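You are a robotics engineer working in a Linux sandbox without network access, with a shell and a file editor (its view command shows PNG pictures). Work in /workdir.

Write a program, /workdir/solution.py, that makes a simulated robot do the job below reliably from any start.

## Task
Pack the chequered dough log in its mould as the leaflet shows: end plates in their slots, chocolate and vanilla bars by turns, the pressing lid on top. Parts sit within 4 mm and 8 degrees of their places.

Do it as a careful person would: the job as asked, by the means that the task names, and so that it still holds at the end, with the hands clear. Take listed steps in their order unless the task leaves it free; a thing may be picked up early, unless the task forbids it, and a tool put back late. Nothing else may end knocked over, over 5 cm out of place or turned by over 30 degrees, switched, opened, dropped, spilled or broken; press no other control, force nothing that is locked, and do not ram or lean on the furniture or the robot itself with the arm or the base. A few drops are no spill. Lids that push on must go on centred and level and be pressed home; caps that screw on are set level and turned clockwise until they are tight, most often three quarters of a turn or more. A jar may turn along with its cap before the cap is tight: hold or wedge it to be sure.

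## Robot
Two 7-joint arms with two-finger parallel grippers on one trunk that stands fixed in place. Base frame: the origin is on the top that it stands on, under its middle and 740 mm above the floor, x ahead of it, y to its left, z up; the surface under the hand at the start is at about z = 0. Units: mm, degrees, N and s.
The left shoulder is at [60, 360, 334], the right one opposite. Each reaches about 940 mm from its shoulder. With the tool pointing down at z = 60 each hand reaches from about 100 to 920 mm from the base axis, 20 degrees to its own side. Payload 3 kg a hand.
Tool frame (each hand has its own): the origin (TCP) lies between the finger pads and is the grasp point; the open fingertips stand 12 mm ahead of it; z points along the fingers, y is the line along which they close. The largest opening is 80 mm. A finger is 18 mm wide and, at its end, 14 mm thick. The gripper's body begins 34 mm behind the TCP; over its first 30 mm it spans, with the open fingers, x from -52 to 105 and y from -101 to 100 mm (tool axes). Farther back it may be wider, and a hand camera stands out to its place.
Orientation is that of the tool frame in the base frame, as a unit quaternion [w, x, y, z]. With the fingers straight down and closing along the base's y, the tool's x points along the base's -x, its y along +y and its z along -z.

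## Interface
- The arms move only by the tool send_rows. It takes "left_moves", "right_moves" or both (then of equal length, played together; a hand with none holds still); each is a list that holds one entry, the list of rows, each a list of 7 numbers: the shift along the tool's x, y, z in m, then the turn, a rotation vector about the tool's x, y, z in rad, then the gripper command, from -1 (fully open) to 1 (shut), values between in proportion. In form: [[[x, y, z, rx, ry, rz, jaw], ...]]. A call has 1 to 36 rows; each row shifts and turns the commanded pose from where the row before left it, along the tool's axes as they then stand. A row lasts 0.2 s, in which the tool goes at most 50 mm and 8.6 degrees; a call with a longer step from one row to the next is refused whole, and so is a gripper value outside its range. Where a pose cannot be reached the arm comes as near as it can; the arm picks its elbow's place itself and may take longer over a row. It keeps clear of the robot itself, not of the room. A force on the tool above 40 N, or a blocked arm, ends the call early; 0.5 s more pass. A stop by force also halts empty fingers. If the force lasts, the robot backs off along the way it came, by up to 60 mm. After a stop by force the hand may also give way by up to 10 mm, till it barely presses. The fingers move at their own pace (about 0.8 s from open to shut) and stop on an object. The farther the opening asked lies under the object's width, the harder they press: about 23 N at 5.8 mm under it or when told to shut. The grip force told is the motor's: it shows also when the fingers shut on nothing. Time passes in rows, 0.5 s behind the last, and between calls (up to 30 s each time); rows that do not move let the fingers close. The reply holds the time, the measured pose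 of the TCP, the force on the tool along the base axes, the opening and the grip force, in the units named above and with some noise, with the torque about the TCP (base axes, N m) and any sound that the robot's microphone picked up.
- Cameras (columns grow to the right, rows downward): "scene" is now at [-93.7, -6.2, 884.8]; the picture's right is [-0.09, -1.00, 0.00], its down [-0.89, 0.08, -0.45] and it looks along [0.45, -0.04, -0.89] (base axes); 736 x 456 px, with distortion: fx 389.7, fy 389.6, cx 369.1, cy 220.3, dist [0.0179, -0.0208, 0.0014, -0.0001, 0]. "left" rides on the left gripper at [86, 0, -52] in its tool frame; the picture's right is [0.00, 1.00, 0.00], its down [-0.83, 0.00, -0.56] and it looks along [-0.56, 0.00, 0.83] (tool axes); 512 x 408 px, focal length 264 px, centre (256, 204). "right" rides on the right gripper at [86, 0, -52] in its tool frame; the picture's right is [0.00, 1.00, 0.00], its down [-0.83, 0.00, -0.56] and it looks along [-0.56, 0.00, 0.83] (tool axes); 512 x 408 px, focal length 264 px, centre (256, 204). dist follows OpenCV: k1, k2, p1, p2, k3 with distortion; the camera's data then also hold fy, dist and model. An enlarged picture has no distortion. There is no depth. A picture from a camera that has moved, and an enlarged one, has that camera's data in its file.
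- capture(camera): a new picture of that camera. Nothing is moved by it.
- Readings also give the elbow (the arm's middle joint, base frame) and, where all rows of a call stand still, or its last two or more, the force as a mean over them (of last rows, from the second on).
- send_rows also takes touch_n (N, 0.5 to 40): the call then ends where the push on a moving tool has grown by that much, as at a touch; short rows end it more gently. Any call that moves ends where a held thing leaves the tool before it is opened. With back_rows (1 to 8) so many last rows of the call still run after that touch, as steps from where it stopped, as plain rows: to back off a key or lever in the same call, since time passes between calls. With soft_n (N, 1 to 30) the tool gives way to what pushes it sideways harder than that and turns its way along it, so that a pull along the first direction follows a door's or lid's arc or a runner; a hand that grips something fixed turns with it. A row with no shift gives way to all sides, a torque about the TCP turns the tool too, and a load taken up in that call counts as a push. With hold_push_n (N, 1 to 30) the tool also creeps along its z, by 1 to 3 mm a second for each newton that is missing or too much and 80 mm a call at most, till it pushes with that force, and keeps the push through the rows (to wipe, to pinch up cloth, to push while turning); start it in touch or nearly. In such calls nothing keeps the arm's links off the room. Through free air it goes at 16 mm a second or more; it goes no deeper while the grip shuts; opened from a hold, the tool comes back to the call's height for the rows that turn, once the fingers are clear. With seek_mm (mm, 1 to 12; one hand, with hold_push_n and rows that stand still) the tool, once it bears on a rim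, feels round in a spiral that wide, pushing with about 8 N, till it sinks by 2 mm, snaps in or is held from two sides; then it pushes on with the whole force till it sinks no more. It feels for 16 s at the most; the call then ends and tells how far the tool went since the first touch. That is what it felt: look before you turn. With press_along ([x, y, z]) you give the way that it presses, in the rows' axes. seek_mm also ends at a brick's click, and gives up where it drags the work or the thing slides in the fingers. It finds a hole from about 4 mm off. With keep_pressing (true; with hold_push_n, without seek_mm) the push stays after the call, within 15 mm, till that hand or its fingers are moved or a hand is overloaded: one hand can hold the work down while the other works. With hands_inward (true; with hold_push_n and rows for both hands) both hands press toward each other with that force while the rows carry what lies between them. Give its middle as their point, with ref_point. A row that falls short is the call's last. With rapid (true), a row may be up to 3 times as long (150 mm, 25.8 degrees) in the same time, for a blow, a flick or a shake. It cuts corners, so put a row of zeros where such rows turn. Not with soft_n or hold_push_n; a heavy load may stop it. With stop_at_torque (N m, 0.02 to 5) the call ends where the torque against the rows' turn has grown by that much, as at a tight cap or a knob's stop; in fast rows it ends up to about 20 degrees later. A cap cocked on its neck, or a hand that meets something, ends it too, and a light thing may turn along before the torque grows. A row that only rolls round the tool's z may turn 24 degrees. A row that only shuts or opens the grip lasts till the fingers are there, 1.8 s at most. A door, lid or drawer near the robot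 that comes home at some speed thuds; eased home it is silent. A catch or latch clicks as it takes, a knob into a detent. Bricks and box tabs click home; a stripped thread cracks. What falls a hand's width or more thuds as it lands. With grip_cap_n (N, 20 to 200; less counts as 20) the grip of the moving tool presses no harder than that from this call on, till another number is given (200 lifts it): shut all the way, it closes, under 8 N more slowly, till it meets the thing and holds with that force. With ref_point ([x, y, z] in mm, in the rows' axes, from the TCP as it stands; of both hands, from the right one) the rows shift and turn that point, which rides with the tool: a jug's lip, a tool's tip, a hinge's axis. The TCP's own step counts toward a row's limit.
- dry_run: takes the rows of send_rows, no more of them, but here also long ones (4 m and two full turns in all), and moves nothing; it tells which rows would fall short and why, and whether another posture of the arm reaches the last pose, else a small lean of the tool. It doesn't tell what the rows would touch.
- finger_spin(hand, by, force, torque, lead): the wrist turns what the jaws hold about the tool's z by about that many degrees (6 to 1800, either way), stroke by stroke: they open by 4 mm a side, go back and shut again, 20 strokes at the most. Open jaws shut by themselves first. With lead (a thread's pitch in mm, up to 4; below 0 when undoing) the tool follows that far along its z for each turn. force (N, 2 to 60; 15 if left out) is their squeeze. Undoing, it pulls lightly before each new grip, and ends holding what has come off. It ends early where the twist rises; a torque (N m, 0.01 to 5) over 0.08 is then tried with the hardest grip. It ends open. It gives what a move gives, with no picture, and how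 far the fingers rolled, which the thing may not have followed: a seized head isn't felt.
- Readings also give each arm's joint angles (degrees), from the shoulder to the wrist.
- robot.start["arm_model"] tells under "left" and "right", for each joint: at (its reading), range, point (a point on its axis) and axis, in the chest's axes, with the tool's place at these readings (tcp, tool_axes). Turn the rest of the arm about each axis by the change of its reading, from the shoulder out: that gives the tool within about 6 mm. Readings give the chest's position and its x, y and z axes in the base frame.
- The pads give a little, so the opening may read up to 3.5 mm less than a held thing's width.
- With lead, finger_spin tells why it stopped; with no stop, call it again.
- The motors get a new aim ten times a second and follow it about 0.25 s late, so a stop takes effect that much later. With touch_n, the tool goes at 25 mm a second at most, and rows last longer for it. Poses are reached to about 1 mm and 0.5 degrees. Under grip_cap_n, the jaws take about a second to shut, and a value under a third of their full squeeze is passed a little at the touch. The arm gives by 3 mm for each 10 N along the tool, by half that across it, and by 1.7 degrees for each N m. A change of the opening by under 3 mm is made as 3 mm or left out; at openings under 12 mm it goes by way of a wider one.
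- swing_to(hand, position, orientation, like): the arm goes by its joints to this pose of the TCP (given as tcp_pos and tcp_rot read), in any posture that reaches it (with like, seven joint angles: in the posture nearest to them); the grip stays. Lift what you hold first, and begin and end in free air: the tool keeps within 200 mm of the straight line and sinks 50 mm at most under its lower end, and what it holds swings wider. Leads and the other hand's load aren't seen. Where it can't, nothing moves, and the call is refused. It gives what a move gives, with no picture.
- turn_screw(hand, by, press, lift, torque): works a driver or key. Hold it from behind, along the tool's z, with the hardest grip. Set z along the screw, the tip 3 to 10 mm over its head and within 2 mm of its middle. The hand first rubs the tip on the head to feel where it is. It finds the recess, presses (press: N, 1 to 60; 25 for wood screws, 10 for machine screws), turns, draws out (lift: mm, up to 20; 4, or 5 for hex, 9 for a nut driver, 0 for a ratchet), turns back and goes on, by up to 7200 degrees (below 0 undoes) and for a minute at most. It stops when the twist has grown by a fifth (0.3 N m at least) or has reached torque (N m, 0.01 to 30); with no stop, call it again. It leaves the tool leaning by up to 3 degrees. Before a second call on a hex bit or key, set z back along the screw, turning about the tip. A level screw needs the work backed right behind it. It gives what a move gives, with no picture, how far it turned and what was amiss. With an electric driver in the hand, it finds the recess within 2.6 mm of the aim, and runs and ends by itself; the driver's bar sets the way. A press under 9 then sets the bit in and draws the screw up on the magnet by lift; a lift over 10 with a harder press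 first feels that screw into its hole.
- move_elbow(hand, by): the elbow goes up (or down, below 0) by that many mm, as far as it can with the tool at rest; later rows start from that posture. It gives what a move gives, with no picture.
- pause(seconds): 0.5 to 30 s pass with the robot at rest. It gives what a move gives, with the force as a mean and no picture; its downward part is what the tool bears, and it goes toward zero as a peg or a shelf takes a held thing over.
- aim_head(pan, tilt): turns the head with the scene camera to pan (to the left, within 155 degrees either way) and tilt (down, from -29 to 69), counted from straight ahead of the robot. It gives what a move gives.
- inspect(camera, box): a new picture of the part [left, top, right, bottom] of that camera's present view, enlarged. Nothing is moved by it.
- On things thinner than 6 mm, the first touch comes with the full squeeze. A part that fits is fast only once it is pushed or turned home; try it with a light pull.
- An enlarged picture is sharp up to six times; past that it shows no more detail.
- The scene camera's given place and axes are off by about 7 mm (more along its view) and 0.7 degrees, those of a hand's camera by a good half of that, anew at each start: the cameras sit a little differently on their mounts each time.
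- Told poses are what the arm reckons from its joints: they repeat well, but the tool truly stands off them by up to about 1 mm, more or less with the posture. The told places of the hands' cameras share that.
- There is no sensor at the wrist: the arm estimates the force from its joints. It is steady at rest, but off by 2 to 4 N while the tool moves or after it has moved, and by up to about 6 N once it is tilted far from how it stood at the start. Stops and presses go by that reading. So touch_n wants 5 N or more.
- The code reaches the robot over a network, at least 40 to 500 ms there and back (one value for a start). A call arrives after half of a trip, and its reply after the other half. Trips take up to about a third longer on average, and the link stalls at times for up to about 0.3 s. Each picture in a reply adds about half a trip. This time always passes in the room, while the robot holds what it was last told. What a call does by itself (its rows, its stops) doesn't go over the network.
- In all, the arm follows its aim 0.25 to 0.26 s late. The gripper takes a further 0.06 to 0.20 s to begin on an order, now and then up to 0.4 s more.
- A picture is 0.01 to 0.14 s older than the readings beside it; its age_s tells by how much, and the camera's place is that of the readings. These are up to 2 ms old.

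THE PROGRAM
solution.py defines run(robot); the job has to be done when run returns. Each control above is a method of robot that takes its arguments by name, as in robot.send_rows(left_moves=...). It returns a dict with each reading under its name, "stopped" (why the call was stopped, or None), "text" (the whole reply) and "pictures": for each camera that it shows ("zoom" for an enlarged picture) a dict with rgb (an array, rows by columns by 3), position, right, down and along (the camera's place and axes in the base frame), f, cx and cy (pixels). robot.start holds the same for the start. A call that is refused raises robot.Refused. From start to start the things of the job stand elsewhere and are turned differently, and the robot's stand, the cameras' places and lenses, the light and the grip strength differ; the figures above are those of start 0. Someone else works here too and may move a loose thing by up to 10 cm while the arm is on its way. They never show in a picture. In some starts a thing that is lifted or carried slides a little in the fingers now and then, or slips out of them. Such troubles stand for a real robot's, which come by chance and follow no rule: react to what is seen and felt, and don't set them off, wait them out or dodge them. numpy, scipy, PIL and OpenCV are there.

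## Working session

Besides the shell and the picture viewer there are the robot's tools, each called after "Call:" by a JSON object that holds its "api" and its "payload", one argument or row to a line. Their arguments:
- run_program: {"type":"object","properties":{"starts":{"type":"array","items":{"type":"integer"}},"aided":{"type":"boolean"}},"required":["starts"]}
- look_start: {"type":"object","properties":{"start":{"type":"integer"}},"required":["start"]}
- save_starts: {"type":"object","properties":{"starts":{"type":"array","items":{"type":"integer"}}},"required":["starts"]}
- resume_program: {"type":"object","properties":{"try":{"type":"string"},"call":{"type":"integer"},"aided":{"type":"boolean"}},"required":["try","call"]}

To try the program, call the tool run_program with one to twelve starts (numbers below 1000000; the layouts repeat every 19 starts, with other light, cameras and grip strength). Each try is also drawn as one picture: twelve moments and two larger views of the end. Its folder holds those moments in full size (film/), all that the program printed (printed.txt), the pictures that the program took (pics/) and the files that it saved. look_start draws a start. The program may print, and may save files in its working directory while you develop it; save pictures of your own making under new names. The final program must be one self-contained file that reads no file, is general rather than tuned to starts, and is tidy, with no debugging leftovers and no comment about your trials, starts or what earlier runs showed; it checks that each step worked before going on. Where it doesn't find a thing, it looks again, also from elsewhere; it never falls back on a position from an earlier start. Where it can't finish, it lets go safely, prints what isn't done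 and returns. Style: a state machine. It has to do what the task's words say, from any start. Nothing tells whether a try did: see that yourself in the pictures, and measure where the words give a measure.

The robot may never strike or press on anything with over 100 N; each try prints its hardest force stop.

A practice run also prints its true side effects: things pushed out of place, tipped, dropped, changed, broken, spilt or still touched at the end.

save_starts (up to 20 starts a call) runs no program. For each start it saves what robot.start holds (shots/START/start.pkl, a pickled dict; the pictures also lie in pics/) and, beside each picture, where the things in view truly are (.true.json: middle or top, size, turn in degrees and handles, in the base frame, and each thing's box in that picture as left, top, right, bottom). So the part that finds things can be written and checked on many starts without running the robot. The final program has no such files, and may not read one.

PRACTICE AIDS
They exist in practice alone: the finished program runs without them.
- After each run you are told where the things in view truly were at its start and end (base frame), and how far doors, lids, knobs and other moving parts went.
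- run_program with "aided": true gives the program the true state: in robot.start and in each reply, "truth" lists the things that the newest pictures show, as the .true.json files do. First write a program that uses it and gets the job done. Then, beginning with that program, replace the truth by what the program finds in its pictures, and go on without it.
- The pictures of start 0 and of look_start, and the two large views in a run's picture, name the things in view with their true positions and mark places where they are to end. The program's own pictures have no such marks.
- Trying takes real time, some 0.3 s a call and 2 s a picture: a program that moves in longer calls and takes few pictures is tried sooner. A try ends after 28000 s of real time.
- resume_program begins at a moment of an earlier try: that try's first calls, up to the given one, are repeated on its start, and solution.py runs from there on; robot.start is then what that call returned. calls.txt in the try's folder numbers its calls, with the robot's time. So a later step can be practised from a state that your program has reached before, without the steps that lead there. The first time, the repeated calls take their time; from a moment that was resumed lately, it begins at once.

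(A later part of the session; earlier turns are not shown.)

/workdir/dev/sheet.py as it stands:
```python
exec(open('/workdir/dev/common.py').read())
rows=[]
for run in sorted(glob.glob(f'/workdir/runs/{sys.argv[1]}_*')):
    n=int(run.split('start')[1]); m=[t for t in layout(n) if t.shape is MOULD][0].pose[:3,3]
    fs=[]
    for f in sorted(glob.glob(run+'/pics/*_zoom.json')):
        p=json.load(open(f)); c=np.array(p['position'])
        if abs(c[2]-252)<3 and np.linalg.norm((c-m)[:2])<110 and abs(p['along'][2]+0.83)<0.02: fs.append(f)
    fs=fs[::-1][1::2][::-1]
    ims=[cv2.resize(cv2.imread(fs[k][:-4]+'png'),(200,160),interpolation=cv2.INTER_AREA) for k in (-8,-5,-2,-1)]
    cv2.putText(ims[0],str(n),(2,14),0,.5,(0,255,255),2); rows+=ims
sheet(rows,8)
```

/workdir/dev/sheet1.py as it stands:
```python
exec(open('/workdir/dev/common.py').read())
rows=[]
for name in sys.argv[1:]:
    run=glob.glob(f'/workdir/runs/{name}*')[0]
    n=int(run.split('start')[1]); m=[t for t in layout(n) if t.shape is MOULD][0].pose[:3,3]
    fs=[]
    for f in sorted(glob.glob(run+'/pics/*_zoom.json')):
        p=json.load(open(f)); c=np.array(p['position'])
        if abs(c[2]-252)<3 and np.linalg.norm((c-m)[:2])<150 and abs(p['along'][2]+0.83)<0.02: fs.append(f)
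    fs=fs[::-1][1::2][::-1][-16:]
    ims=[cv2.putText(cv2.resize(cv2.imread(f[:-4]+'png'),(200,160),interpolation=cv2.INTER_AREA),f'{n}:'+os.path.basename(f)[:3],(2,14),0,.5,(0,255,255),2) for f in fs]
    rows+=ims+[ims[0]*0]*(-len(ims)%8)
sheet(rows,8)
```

View /workdir/dev/a.png

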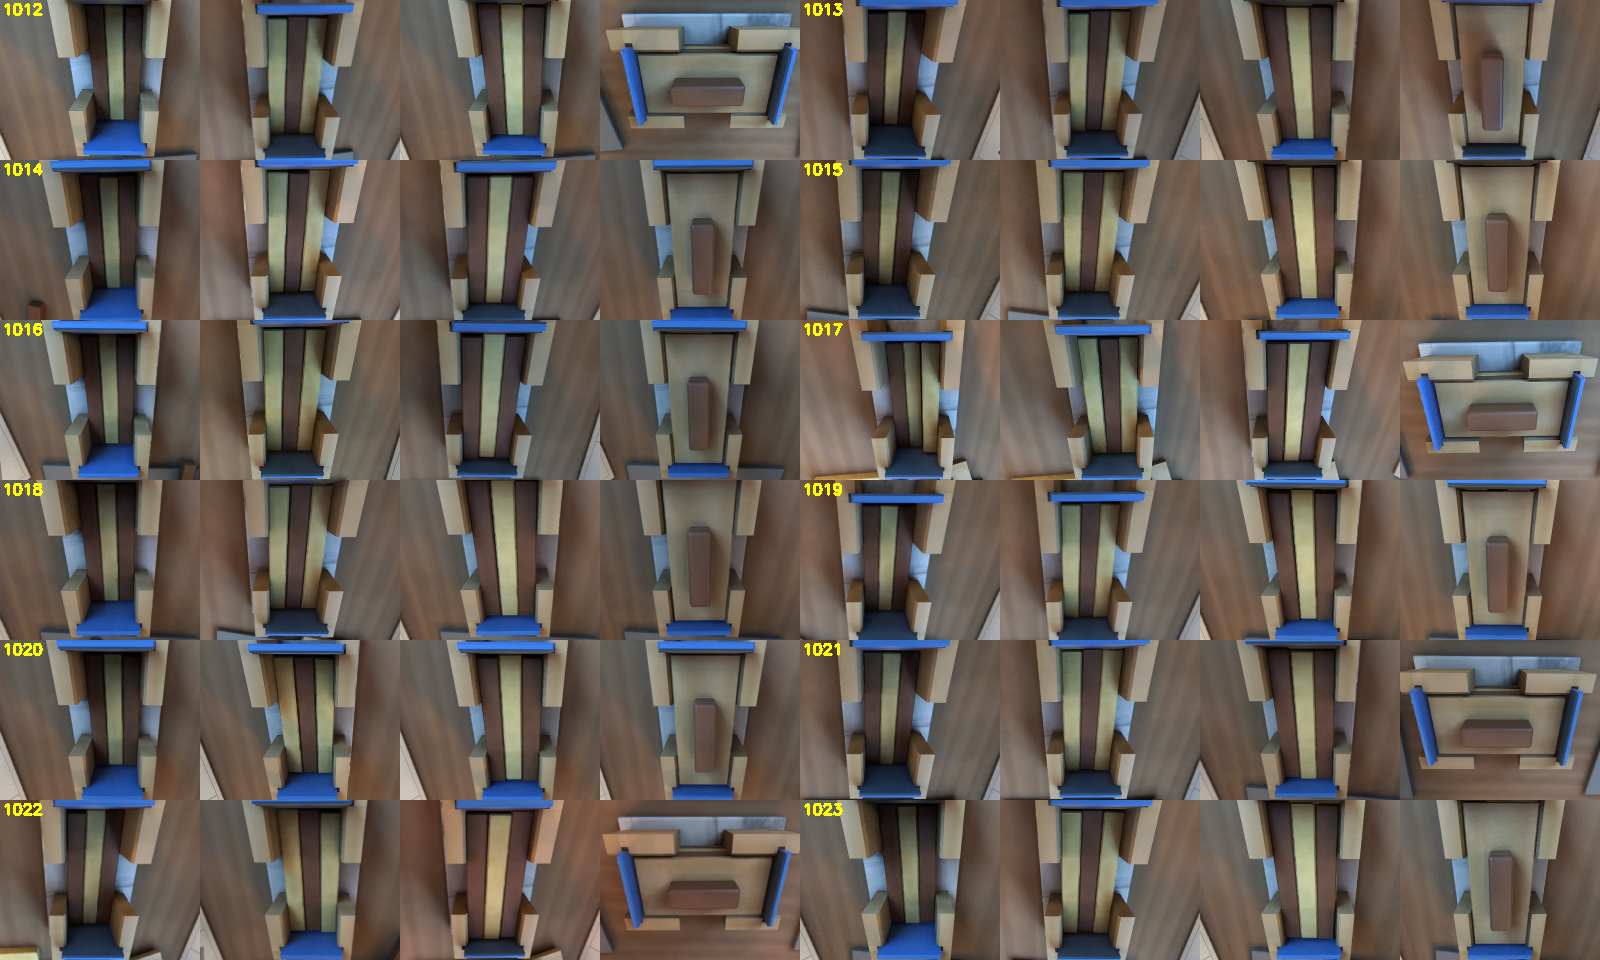

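```bash
cd /workdir && python dev/sheet1.py 046_start1017 046_start1014
```

```text
(no output)
```

View /workdir/dev/a.png

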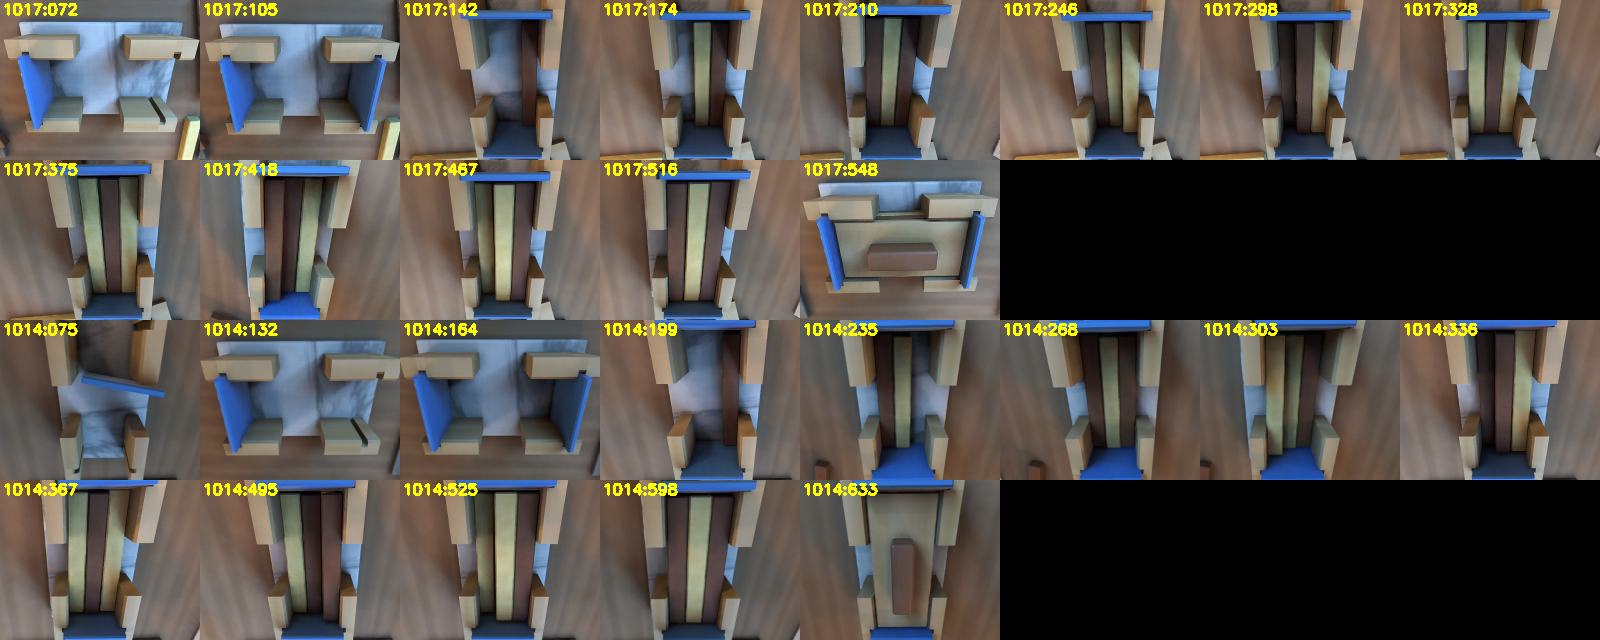

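View /workdir/runs/046_start1021/film.png

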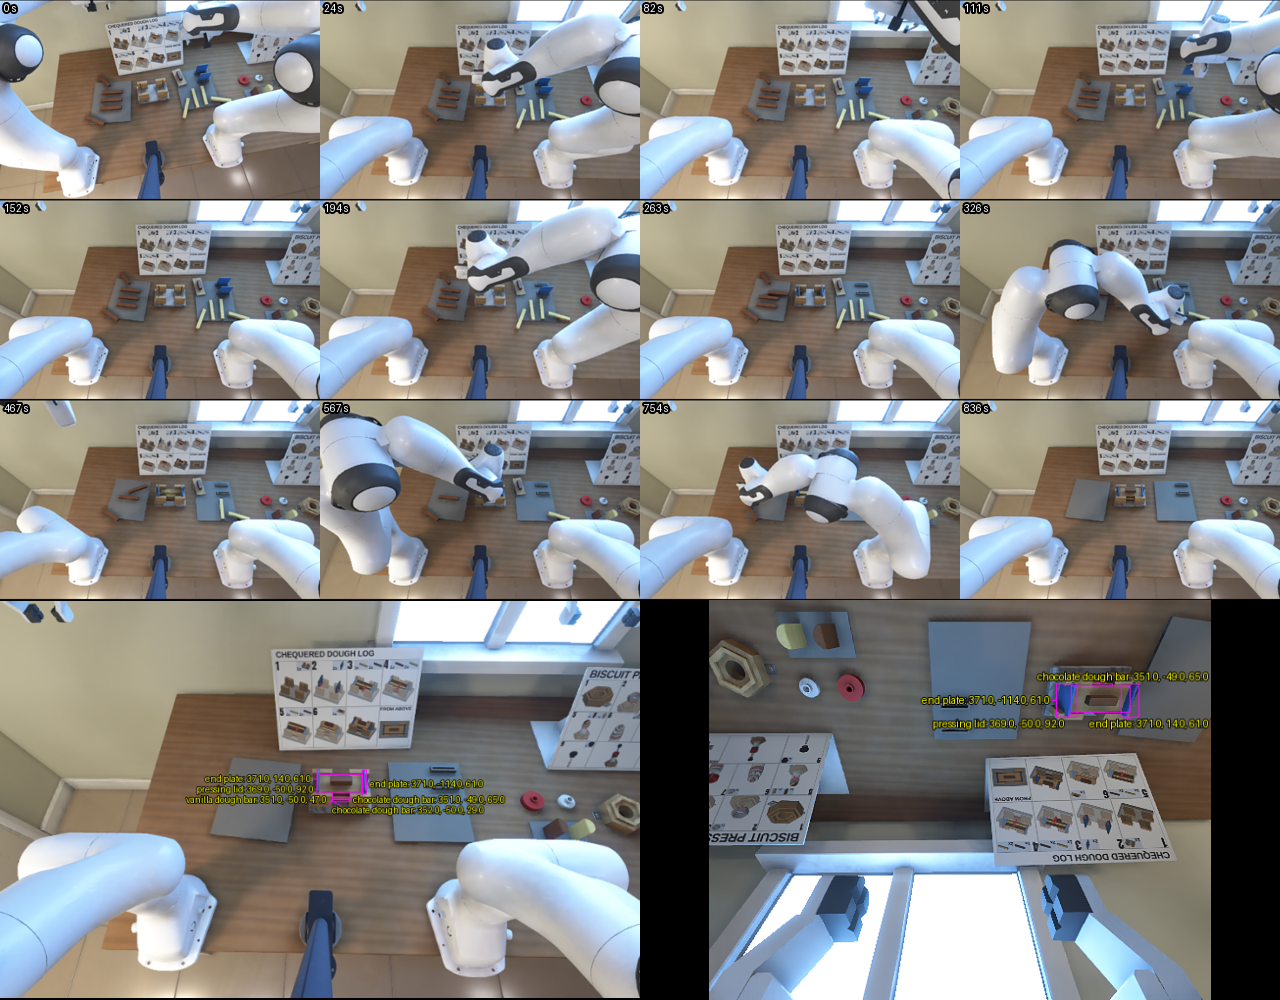

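Call:
{"api": "run_program", "payload": {
  "starts": [1024,1025,1026,1027,1028,1029,1030,1031,1032,1033,1034,1035]
}}

```text
start 1024: the program ran to its end; ended at 968 s after 501 calls; force stops 0; side effects: none; picture: runs/047_start1024/film.png
truly, at the start (base frame, mm): chocolate dough bar middle [243.0, 230.0, 19.0], turned -109.0 degrees; vanilla dough bar middle [290.0, -130.0, 19.0], turned 0.0 degrees; chocolate dough bar middle [287.0, 370.0, 19.0], turned -110.0 degrees; vanilla dough bar middle [249.0, -172.0, 19.0], turned -8.0 degrees; chocolate dough bar middle [368.0, 327.0, 19.0], turned -93.0 degrees; vanilla dough bar middle [232.0, -246.0, 19.0], turned 165.0 degrees; chocolate dough bar middle [430.0, 265.0, 19.0], turned 61.0 degrees; vanilla dough bar middle [315.0, -315.0, 19.0], turned 18.0 degrees; chocolate dough bar middle [499.0, 400.0, 19.0], turned 38.0 degrees; end plate middle [400.0, -265.0, 51.0], turned -90.0 degrees; end plate middle [460.0, -265.0, 51.0], turned -90.0 degrees; pressing lid middle [398.0, -116.0, 28.0], turned -85.0 degrees; dough bar board middle [368.0, 327.0, 5.0], turned -93.0 degrees; leaflet middle [632.0, 17.0, 133.0], turned -87.0 degrees; log mould middle [370.0, 50.0, 43.0], turned -90.0 degrees; mould parts board middle [360.0, -210.0, 12.0], turned -90.0 degrees
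truly, at the end (base frame, mm): chocolate dough bar middle [351.0, 50.0, 65.0], turned -90.0 degrees; chocolate dough bar middle [369.0, 51.0, 47.0], turned -90.0 degrees; vanilla dough bar middle [351.0, 49.0, 47.0], turned -90.0 degrees; chocolate dough bar middle [352.0, 50.0, 29.0], turned 90.0 degrees; chocolate dough bar middle [389.0, 50.0, 29.0], turned -90.0 degrees; end plate middle [371.0, -15.0, 61.0], turned -1.0 degrees; end plate middle [370.0, 115.0, 61.0], turned 0.0 degrees; pressing lid middle [370.0, 50.0, 92.0], turned -90.0 degrees
setback in lower: stopped in row 1 (right hand): the force on the tool changed by as much as was asked; the commanded pose now lies on the row's line, as far along as the tool got
the log is packed

start 1025: the program ran to its end; ended at 848 s after 566 calls; force stops 0; side effects: none; picture: runs/047_start1025/film.png
truly, at the start (base frame, mm): chocolate dough bar middle [205.0, 239.0, 9.0], turned -87.0 degrees; vanilla dough bar middle [238.0, -237.0, 19.0], turned -110.0 degrees; chocolate dough bar middle [312.0, 189.0, 19.0], turned -86.0 degrees; vanilla dough bar middle [283.0, -315.0, 19.0], turned 13.0 degrees; chocolate dough bar middle [362.0, 192.0, 19.0], turned -86.0 degrees; vanilla dough bar middle [296.0, -367.0, 19.0], turned 13.0 degrees; chocolate dough bar middle [412.0, 195.0, 19.0], turned -86.0 degrees; vanilla dough bar middle [308.0, -419.0, 19.0], turned 13.0 degrees; chocolate dough bar middle [456.0, 231.0, 19.0], turned 101.0 degrees; end plate middle [409.0, -369.0, 51.0], turned -77.0 degrees; end plate middle [468.0, -356.0, 51.0], turned -77.0 degrees; pressing lid middle [433.0, -279.0, 28.0], turned 12.0 degrees; leaflet middle [638.0, 7.0, 133.0],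 turned -86.0 degrees; mould parts board middle [358.0, -325.0, 12.0], turned -77.0 degrees; dough bar board middle [362.0, 192.0, 5.0], turned -86.0 degrees; log mould middle [370.0, -50.0, 43.0], turned -90.0 degrees
truly, at the end (base frame, mm): chocolate dough bar middle [351.0, -51.0, 65.0], turned -90.0 degrees; vanilla dough bar middle [351.0, -49.0, 47.0], turned -90.0 degrees; chocolate dough bar middle [351.0, -51.0, 29.0], turned 90.0 degrees; chocolate dough bar middle [388.0, -51.0, 29.0], turned -90.0 degrees; end plate middle [370.0, -115.0, 61.0], turned 0.0 degrees; end plate middle [369.0, 14.0, 61.0], turned 0.0 degrees; pressing lid middle [370.0, -51.0, 92.0], turned 90.0 degrees
setback in lower: the vanilla bar has slid too far in the fingers
setback in bring: the vanilla bar has slipped
setback in bring: stopped in row 3 (right hand): the held thing left the tool; the commanded pose is now the measured one
the log is packed

start 1026: the program ran to its end; ended at 678 s after 448 calls; force stops 0; side effects: none; picture: runs/047_start1026/film.png
truly, at the start (base frame, mm): chocolate dough bar middle [262.0, 254.0, 19.0], turned -74.0 degrees; vanilla dough bar middle [292.0, -94.0, 19.0], turned -18.0 degrees; chocolate dough bar middle [319.0, 328.0, 19.0], turned -94.0 degrees; vanilla dough bar middle [274.0, -172.0, 19.0], turned -4.0 degrees; chocolate dough bar middle [372.0, 232.0, 19.0], turned -180.0 degrees; vanilla dough bar middle [271.0, -226.0, 19.0], turned -4.0 degrees; chocolate dough bar middle [419.0, 321.0, 19.0], turned -94.0 degrees; vanilla dough bar middle [259.0, -312.0, 19.0], turned 88.0 degrees; chocolate dough bar middle [488.0, 198.0, 18.0], turned 99.0 degrees; end plate middle [379.0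, -261.0, 51.0], turned -94.0 degrees; end plate middle [439.0, -265.0, 51.0], turned -94.0 degrees; pressing lid middle [418.0, -175.0, 28.0], turned 167.0 degrees; leaflet middle [656.0, 74.0, 133.0], turned -91.0 degrees; dough bar board middle [369.0, 324.0, 5.0], turned -94.0 degrees
truly, at the end (base frame, mm): chocolate dough bar middle [370.0, 48.0, 47.0], turned -90.0 degrees; chocolate dough bar middle [351.0, 49.0, 65.0], turned -90.0 degrees; vanilla dough bar middle [351.0, 50.0, 47.0], turned 90.0 degrees; chocolate dough bar middle [389.0, 48.0, 29.0], turned -90.0 degrees; chocolate dough bar middle [352.0, 50.0, 29.0], turned 90.0 degrees; end plate middle [371.0, -14.0, 61.0], turned 0.0 degrees; end plate middle [371.0, 115.0, 61.0], turned -180.0 degrees; pressing lid middle [370.0, 50.0, 92.0], turned 90.0 degrees
the log is packed

start 1027: the program ran to its end; ended at 559 s after 418 calls; force stops 0; side effects: none; picture: runs/047_start1027/film.png
truly, at the start (base frame, mm): chocolate dough bar middle [220.0, 239.0, 18.0], turned 108.0 degrees; vanilla dough bar middle [261.0, -195.0, 18.0], turned -73.0 degrees; chocolate dough bar middle [303.0, 222.0, 19.0], turned -95.0 degrees; vanilla dough bar middle [305.0, -285.0, 19.0], turned -3.0 degrees; chocolate dough bar middle [365.0, 269.0, 19.0], turned -102.0 degrees; vanilla dough bar middle [302.0, -339.0, 19.0], turned -3.0 degrees; chocolate dough bar middle [403.0, 212.0, 19.0], turned -95.0 degrees; vanilla dough bar middle [322.0, -422.0, 19.0], turned -177.0 degrees; chocolate dough bar middle [471.0, 280.0, 19.0], turned 79.0 degrees; end plate middle [411.0, -373.0, 51.0], turned -93.0 degrees; end plate middle [471.0, -376.0, 51.0], turned -93.0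 degrees; pressing lid middle [445.0, -265.0, 28.0], turned -3.0 degrees; leaflet middle [642.0, 10.0, 133.0], turned -86.0 degrees; dough bar board middle [353.0, 217.0, 5.0], turned -95.0 degrees; mould parts board middle [374.0, -316.0, 12.0], turned -93.0 degrees; log mould middle [370.0, -50.0, 43.0], turned -90.0 degrees
truly, at the end (base frame, mm): chocolate dough bar middle [352.0, -48.0, 65.0], turned 90.0 degrees; vanilla dough bar middle [352.0, -51.0, 47.0], turned -90.0 degrees; chocolate dough bar middle [352.0, -51.0, 29.0], turned -90.0 degrees; chocolate dough bar middle [389.0, -51.0, 29.0], turned -90.0 degrees; end plate middle [371.0, -114.0, 61.0], turned -180.0 degrees; end plate middle [371.0, 15.0, 61.0], turned -180.0 degrees; pressing lid middle [370.0, -50.0, 92.0], turned 90.0 degrees
the log is packed

start 1028: the program ran to its end; ended at 814 s after 531 calls; force stops 0; side effects: none; picture: runs/047_start1028/film.png
truly, at the start (base frame, mm): chocolate dough bar middle [270.0, 112.0, 9.0], turned -176.0 degrees; vanilla dough bar middle [222.0, -207.0, 19.0], turned -166.0 degrees; chocolate dough bar middle [304.0, 244.0, 19.0], turned -84.0 degrees; vanilla dough bar middle [289.0, -280.0, 19.0], turned 3.0 degrees; chocolate dough bar middle [353.0, 249.0, 19.0], turned -84.0 degrees; vanilla dough bar middle [291.0, -334.0, 19.0], turned 3.0 degrees; chocolate dough bar middle [384.0, 270.0, 19.0], turned -84.0 degrees; vanilla dough bar middle [222.0, -423.0, 9.0], turned -90.0 degrees; chocolate dough bar middle [462.0, 260.0, 19.0], turned -84.0 degrees; end plate middle [402.0, -357.0, 51.0], turned -87.0 degrees; end plate middle [462.0, -354.0, 51.0], turned -87.0 degrees; pressing lid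 middle [400.0, -227.0, 28.0], turned 95.0 degrees; leaflet middle [639.0, -42.0, 133.0], turned -96.0 degrees; log mould middle [370.0, -50.0, 43.0], turned -90.0 degrees; mould parts board middle [360.0, -304.0, 12.0], turned -87.0 degrees; dough bar board middle [353.0, 249.0, 5.0], turned -84.0 degrees
truly, at the end (base frame, mm): chocolate dough bar middle [352.0, -49.0, 29.0], turned -90.0 degrees; chocolate dough bar middle [351.0, -49.0, 65.0], turned -90.0 degrees; vanilla dough bar middle [352.0, -50.0, 47.0], turned -90.0 degrees; chocolate dough bar middle [389.0, -51.0, 29.0], turned 90.0 degrees; end plate middle [370.0, -114.0, 61.0], turned 0.0 degrees; end plate middle [369.0, 14.0, 61.0], turned 0.0 degrees; pressing lid middle [371.0, -50.0, 92.0], turned 90.0 degrees
setback in close_in: the vanilla bar is no longer where it was
the log is packed

start 1029: the program ran to its end; ended at 663 s after 434 calls; force stops 0; side effects: none; picture: runs/047_start1029/film.png
truly, at the start (base frame, mm): chocolate dough bar middle [204.0, 248.0, 9.0], turned -106.0 degrees; vanilla dough bar middle [255.0, -296.0, 18.0], turned 82.0 degrees; chocolate dough bar middle [297.0, 142.0, 19.0], turned -97.0 degrees; vanilla dough bar middle [306.0, -386.0, 19.0], turned 1.0 degrees; chocolate dough bar middle [346.0, 136.0, 19.0], turned -97.0 degrees; vanilla dough bar middle [307.0, -439.0, 19.0], turned 1.0 degrees; chocolate dough bar middle [396.0, 130.0, 19.0], turned -97.0 degrees; vanilla dough bar middle [308.0, -492.0, 19.0], turned 1.0 degrees; chocolate dough bar middle [402.0, 23.0, 19.0], turned -28.0 degrees; end plate middle [418.0, -465.0, 51.0], turned -89.0 degrees; end plate middle [478.0, -463.0, 51.0], turned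 -89.0 degrees; pressing lid middle [443.0, -354.0, 28.0], turned 1.0 degrees; leaflet middle [635.0, -212.0, 133.0], turned -92.0 degrees; log mould middle [370.0, -150.0, 43.0], turned -90.0 degrees; mould parts board middle [376.0, -411.0, 12.0], turned -89.0 degrees; dough bar board middle [346.0, 136.0, 5.0], turned -97.0 degrees
truly, at the end (base frame, mm): chocolate dough bar middle [352.0, -149.0, 65.0], turned -90.0 degrees; chocolate dough bar middle [352.0, -150.0, 29.0], turned -90.0 degrees; vanilla dough bar middle [352.0, -151.0, 47.0], turned 90.0 degrees; chocolate dough bar middle [389.0, -152.0, 29.0], turned -90.0 degrees; chocolate dough bar middle [389.0, -150.0, 65.0], turned 90.0 degrees; end plate middle [371.0, -214.0, 61.0], turned 0.0 degrees; end plate middle [371.0, -85.0, 61.0], turned -180.0 degrees; pressing lid middle [370.0, -150.0, 92.0], turned 90.0 degrees
the log is packed

start 1030: the program ran to its end; ended at 610 s after 425 calls; force stops 0; side effects: none; picture: runs/047_start1030/film.png
truly, at the start (base frame, mm): chocolate dough bar middle [223.0, 182.0, 18.0], turned 91.0 degrees; vanilla dough bar middle [253.0, -107.0, 19.0], turned 172.0 degrees; chocolate dough bar middle [285.0, 294.0, 19.0], turned -121.0 degrees; vanilla dough bar middle [281.0, -175.0, 19.0], turned 6.0 degrees; chocolate dough bar middle [350.0, 306.0, 19.0], turned -89.0 degrees; vanilla dough bar middle [286.0, -229.0, 19.0], turned 6.0 degrees; chocolate dough bar middle [392.0, 227.0, 19.0], turned 94.0 degrees; vanilla dough bar middle [228.0, -329.0, 17.0], turned -138.0 degrees; chocolate dough bar middle [485.0, 327.0, 18.0], turned -131.0 degrees; end plate middle [398.0, -246.0, 51.0], turned -84.0 degrees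; end plate middle [458.0, -240.0, 51.0], turned -84.0 degrees; pressing lid middle [416.0, -134.0, 28.0], turned 6.0 degrees; leaflet middle [646.0, 25.0, 133.0], turned -92.0 degrees; mould parts board middle [353.0, -195.0, 12.0], turned -84.0 degrees; log mould middle [370.0, 50.0, 43.0], turned -90.0 degrees; dough bar board middle [350.0, 306.0, 5.0], turned -89.0 degrees
truly, at the end (base frame, mm): chocolate dough bar middle [351.0, 50.0, 65.0], turned -90.0 degrees; vanilla dough bar middle [351.0, 51.0, 47.0], turned -90.0 degrees; chocolate dough bar middle [351.0, 49.0, 29.0], turned 90.0 degrees; chocolate dough bar middle [389.0, 50.0, 29.0], turned 90.0 degrees; end plate middle [370.0, -15.0, 61.0], turned 0.0 degrees; end plate middle [369.0, 115.0, 61.0], turned 0.0 degrees; pressing lid middle [369.0, 50.0, 92.0], turned 90.0 degrees
setback in close_in: the chocolate bar is no longer where it was
the log is packed

start 1031: the program ran to its end; ended at 610 s after 446 calls; force stops 0; side effects: none; picture: runs/047_start1031/film.png
truly, at the start (base frame, mm): chocolate dough bar middle [265.0, 209.0, 19.0], turned 3.0 degrees; vanilla dough bar middle [221.0, -124.0, 19.0], turned -30.0 degrees; chocolate dough bar middle [308.0, 305.0, 19.0], turned -84.0 degrees; vanilla dough bar middle [293.0, -186.0, 19.0], turned 9.0 degrees; chocolate dough bar middle [358.0, 310.0, 19.0], turned -84.0 degrees; vanilla dough bar middle [301.0, -239.0, 19.0], turned 9.0 degrees; chocolate dough bar middle [408.0, 315.0, 19.0], turned -84.0 degrees; vanilla dough bar middle [309.0, -291.0, 19.0], turned 9.0 degrees; chocolate dough bar middle [488.0, 270.0, 19.0], turned -90.0 degrees; end plate middle [414.0, -250.0, 51.0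], turned -81.0 degrees; end plate middle [474.0, -241.0, 51.0], turned -81.0 degrees; pressing lid middle [425.0, -137.0, 28.0], turned 9.0 degrees; leaflet middle [652.0, 97.0, 133.0], turned -92.0 degrees; mould parts board middle [366.0, -202.0, 12.0], turned -81.0 degrees; dough bar board middle [358.0, 310.0, 5.0], turned -84.0 degrees; log mould middle [370.0, 50.0, 43.0], turned -90.0 degrees
truly, at the end (base frame, mm): chocolate dough bar middle [352.0, 51.0, 29.0], turned -90.0 degrees; chocolate dough bar middle [351.0, 51.0, 65.0], turned -90.0 degrees; vanilla dough bar middle [351.0, 50.0, 47.0], turned -90.0 degrees; chocolate dough bar middle [389.0, 49.0, 29.0], turned 90.0 degrees; end plate middle [370.0, -14.0, 61.0], turned 0.0 degrees; end plate middle [369.0, 114.0, 61.0], turned 0.0 degrees; pressing lid middle [370.0, 49.0, 92.0], turned 90.0 degrees
setback in close_in: the chocolate bar is no longer where it was
setback in grasp: stopped in row 5 (right hand): the held thing left the tool; the commanded pose is now the measured one
the log is packed

start 1032: the program ran to its end; ended at 773 s after 469 calls; force stops 0; side effects: none; picture: runs/047_start1032/film.png
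truly, at the start (base frame, mm): chocolate dough bar middle [253.0, 272.0, 19.0], turned 100.0 degrees; vanilla dough bar middle [276.0, -248.0, 19.0], turned 6.0 degrees; chocolate dough bar middle [309.0, 243.0, 19.0], turned -84.0 degrees; vanilla dough bar middle [282.0, -300.0, 19.0], turned 6.0 degrees; chocolate dough bar middle [358.0, 248.0, 19.0], turned -84.0 degrees; vanilla dough bar middle [255.0, -352.0, 19.0], turned -2.0 degrees; chocolate dough bar middle [408.0, 253.0, 19.0], turned -84.0 degrees; vanilla dough bar middle [294.0, -407.0, 19.0], turned 6.0 degrees; chocolate dough bar middle [476.0, 239.0, 19.0], turned 94.0 degrees; end plate middle [401.0, -369.0, 51.0], turned -84.0 degrees; end plate middle [460.0, -363.0, 51.0], turned -84.0 degrees; pressing lid middle [401.0, -255.0, 28.0], turned 86.0 degrees; leaflet middle [615.0, -85.0, 133.0], turned -90.0 degrees; dough bar board middle [358.0, 248.0, 5.0], turned -84.0 degrees; mould parts board middle [355.0, -319.0, 12.0], turned -84.0 degrees; log mould middle [370.0, -50.0, 43.0], turned -90.0 degrees
truly, at the end (base frame, mm): chocolate dough bar middle [352.0, -52.0, 29.0], turned 91.0 degrees; chocolate dough bar middle [389.0, -49.0, 29.0], turned -90.0 degrees; vanilla dough bar middle [352.0, -51.0, 47.0], turned 90.0 degrees; chocolate dough bar middle [351.0, -51.0, 65.0], turned 90.0 degrees; end plate middle [370.0, -114.0, 61.0], turned 0.0 degrees; end plate middle [370.0, 14.0, 61.0], turned 0.0 degrees; pressing lid middle [370.0, -50.0, 92.0], turned 90.0 degrees
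setback in close_in: the chocolate bar is no longer where it was
the log is packed

start 1033: the program ran to its end; ended at 845 s after 533 calls; force stops 0; side effects: none; picture: runs/047_start1033/film.png
truly, at the start (base frame, mm): chocolate dough bar middle [267.0, 396.0, 19.0], turned -93.0 degrees; vanilla dough bar middle [297.0, -79.0, 19.0], turned 2.0 degrees; chocolate dough bar middle [317.0, 393.0, 19.0], turned -93.0 degrees; vanilla dough bar middle [299.0, -132.0, 19.0], turned 2.0 degrees; chocolate dough bar middle [367.0, 391.0, 19.0], turned -93.0 degrees; vanilla dough bar middle [274.0, -190.0, 19.0], turned -175.0 degrees; chocolate dough bar middle [433.0, 405.0, 19.0], turned -118.0 degrees; vanilla dough bar middle [280.0, -268.0, 19.0], turned -128.0 degrees; chocolate dough bar middle [512.0, 263.0, 9.0], turned -104.0 degrees; end plate middle [412.0, -210.0, 51.0], turned -88.0 degrees; end plate middle [472.0, -208.0, 51.0], turned -88.0 degrees; pressing lid middle [436.0, -99.0, 28.0], turned 2.0 degrees; leaflet middle [654.0, 65.0, 133.0], turned -93.0 degrees; dough bar board middle [367.0, 391.0, 5.0], turned -93.0 degrees; log mould middle [370.0, 100.0, 43.0], turned -90.0 degrees; mould parts board middle [370.0, -156.0, 12.0], turned -88.0 degrees
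truly, at the end (base frame, mm): chocolate dough bar middle [352.0, 100.0, 65.0], turned 89.0 degrees; chocolate dough bar middle [352.0, 99.0, 29.0], turned -90.0 degrees; vanilla dough bar middle [351.0, 99.0, 47.0], turned 90.0 degrees; chocolate dough bar middle [389.0, 100.0, 29.0], turned 90.0 degrees; chocolate dough bar middle [389.0, 100.0, 65.0], turned 90.0 degrees; end plate middle [369.0, 35.0, 61.0], turned 0.0 degrees; end plate middle [370.0, 164.0, 61.0], turned 0.0 degrees; pressing lid middle [370.0, 100.0, 92.0], turned 90.0 degrees
setback in close_in: the chocolate bar is no longer where it was
setback in approach: the left hand has no room at the chocolate bar
the log is packed

start 1034: the program ran to its end; ended at 627 s after 447 calls; force stops 0; side effects: none; picture: runs/047_start1034/film.png
truly, at the start (base frame, mm): chocolate dough bar middle [272.0, 234.0, 19.0], turned -97.0 degrees; vanilla dough bar middle [300.0, -215.0, 19.0], turned -9.0 degrees; chocolate dough bar middle [321.0, 228.0, 19.0], turned -97.0 degrees; vanilla dough bar middle [292.0, -267.0, 19.0], turned -9.0 degrees; chocolate dough bar middle [371.0, 222.0, 19.0], turned -97.0 degrees; vanilla dough bar middle [284.0, -321.0, 19.0], turned -9.0 degrees; chocolate dough bar middle [429.0, 143.0, 19.0], turned -94.0 degrees; vanilla dough bar middle [265.0, -399.0, 19.0], turned -171.0 degrees; chocolate dough bar middle [474.0, 278.0, 19.0], turned -157.0 degrees; end plate middle [389.0, -365.0, 51.0], turned -99.0 degrees; end plate middle [448.0, -374.0, 51.0], turned -99.0 degrees; pressing lid middle [433.0, -260.0, 28.0], turned -9.0 degrees; leaflet middle [641.0, -83.0, 133.0], turned -93.0 degrees; mould parts board middle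 [357.0, -304.0, 12.0], turned -99.0 degrees; log mould middle [370.0, -50.0, 43.0], turned -90.0 degrees; dough bar board middle [371.0, 222.0, 5.0], turned -97.0 degrees
truly, at the end (base frame, mm): vanilla dough bar middle [351.0, -51.0, 47.0], turned -90.0 degrees; chocolate dough bar middle [351.0, -49.0, 65.0], turned -90.0 degrees; chocolate dough bar middle [351.0, -51.0, 29.0], turned 91.0 degrees; end plate middle [371.0, -115.0, 61.0], turned -180.0 degrees; end plate middle [370.0, 14.0, 61.0], turned -180.0 degrees; pressing lid middle [371.0, -50.0, 92.0], turned 90.0 degrees
setback in grasp: stopped in row 2 (right hand): the held thing left the tool; the commanded pose is now the measured one
the log is packed

start 1035: the program ran to its end; ended at 738 s after 424 calls; force stops 0; side effects: none; picture: runs/047_start1035/film.png
truly, at the start (base frame, mm): chocolate dough bar middle [203.0, 210.0, 19.0], turned 90.0 degrees; vanilla dough bar middle [181.0, -109.0, 19.0], turned 72.0 degrees; chocolate dough bar middle [261.0, 279.0, 19.0], turned -92.0 degrees; vanilla dough bar middle [232.0, -193.0, 19.0], turned 3.0 degrees; chocolate dough bar middle [311.0, 277.0, 19.0], turned -92.0 degrees; vanilla dough bar middle [251.0, -232.0, 19.0], turned 178.0 degrees; chocolate dough bar middle [355.0, 356.0, 19.0], turned 89.0 degrees; vanilla dough bar middle [214.0, -310.0, 19.0], turned 177.0 degrees; chocolate dough bar middle [442.0, 336.0, 19.0], turned 133.0 degrees; end plate middle [345.0, -270.0, 51.0], turned -87.0 degrees; end plate middle [405.0, -267.0, 51.0], turned -87.0 degrees; pressing lid middle [368.0, -159.0, 28.0], turned 3.0 degrees; leaflet middle [581.0, -9.0, 133.0], turned -85.0 degrees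; dough bar board middle [311.0, 277.0, 5.0], turned -92.0 degrees; log mould middle [320.0, 50.0, 43.0], turned -90.0 degrees; mould parts board middle [303.0, -217.0, 12.0], turned -87.0 degrees
truly, at the end (base frame, mm): chocolate dough bar middle [301.0, 49.0, 65.0], turned -90.0 degrees; vanilla dough bar middle [302.0, 49.0, 47.0], turned -89.0 degrees; chocolate dough bar middle [301.0, 52.0, 29.0], turned -90.0 degrees; vanilla dough bar middle [320.0, 49.0, 65.0], turned 90.0 degrees; chocolate dough bar middle [338.0, 49.0, 29.0], turned 90.0 degrees; end plate middle [320.0, -14.0, 61.0], turned 0.0 degrees; end plate middle [320.0, 115.0, 61.0], turned 180.0 degrees; pressing lid middle [320.0, 49.0, 92.0], turned 90.0 degrees
the log is packed
```

```bash
cd /workdir && python dev/sheet.py 047
```

```text
(no output)
```

View /workdir/dev/a.png

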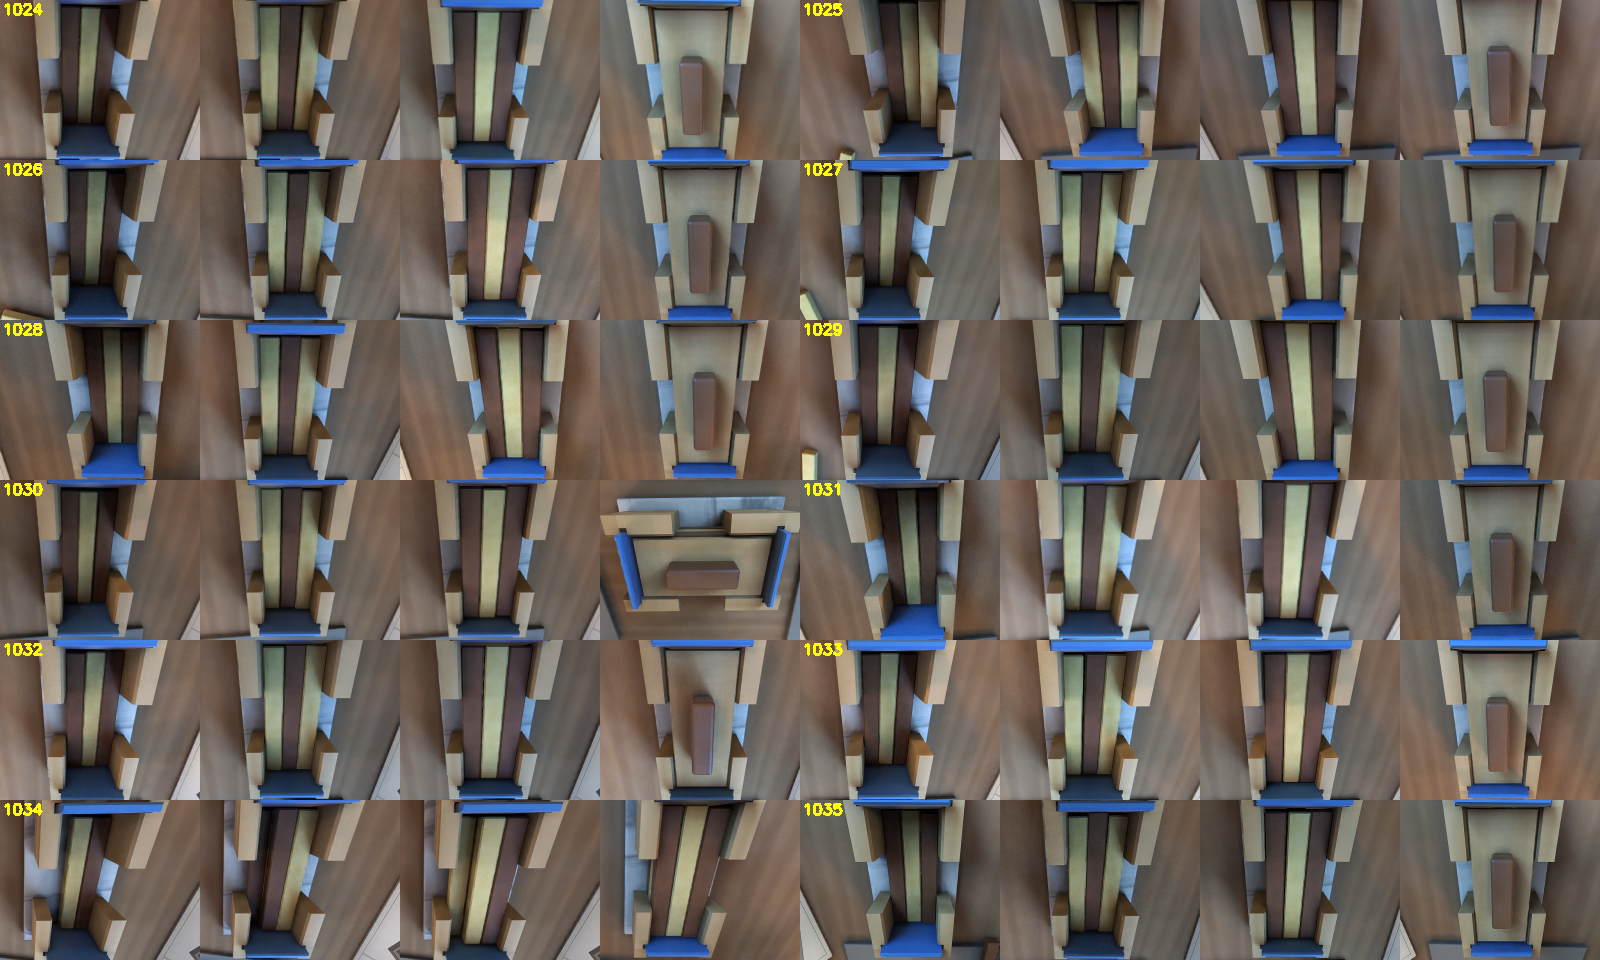

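```bash
cd /workdir && python dev/sheet1.py 047_start1025 047_start1034; tail -22 runs/047_start1034/calls.txt | cut -c1-200
```

```text
426 600.0 s send_rows
427 601.5 s send_rows
428 603.0 s send_rows
429 604.2 s send_rows
430 605.8 s send_rows
431 605.9 s inspect
432 611.3 s send_rows
433 612.3 s send_rows
434 612.5 s inspect
435 613.5 s send_rows
436 615.0 s send_rows
437 615.7 s send_rows
438 616.8 s send_rows
439 617.8 s send_rows
440 619.0 s send_rows
441 620.0 s send_rows
442 621.2 s send_rows
443 621.3 s inspect
444 622.5 s send_rows
445 622.6 s inspect
446 625.4 s swing_to
447 627.1 s swing_to
```

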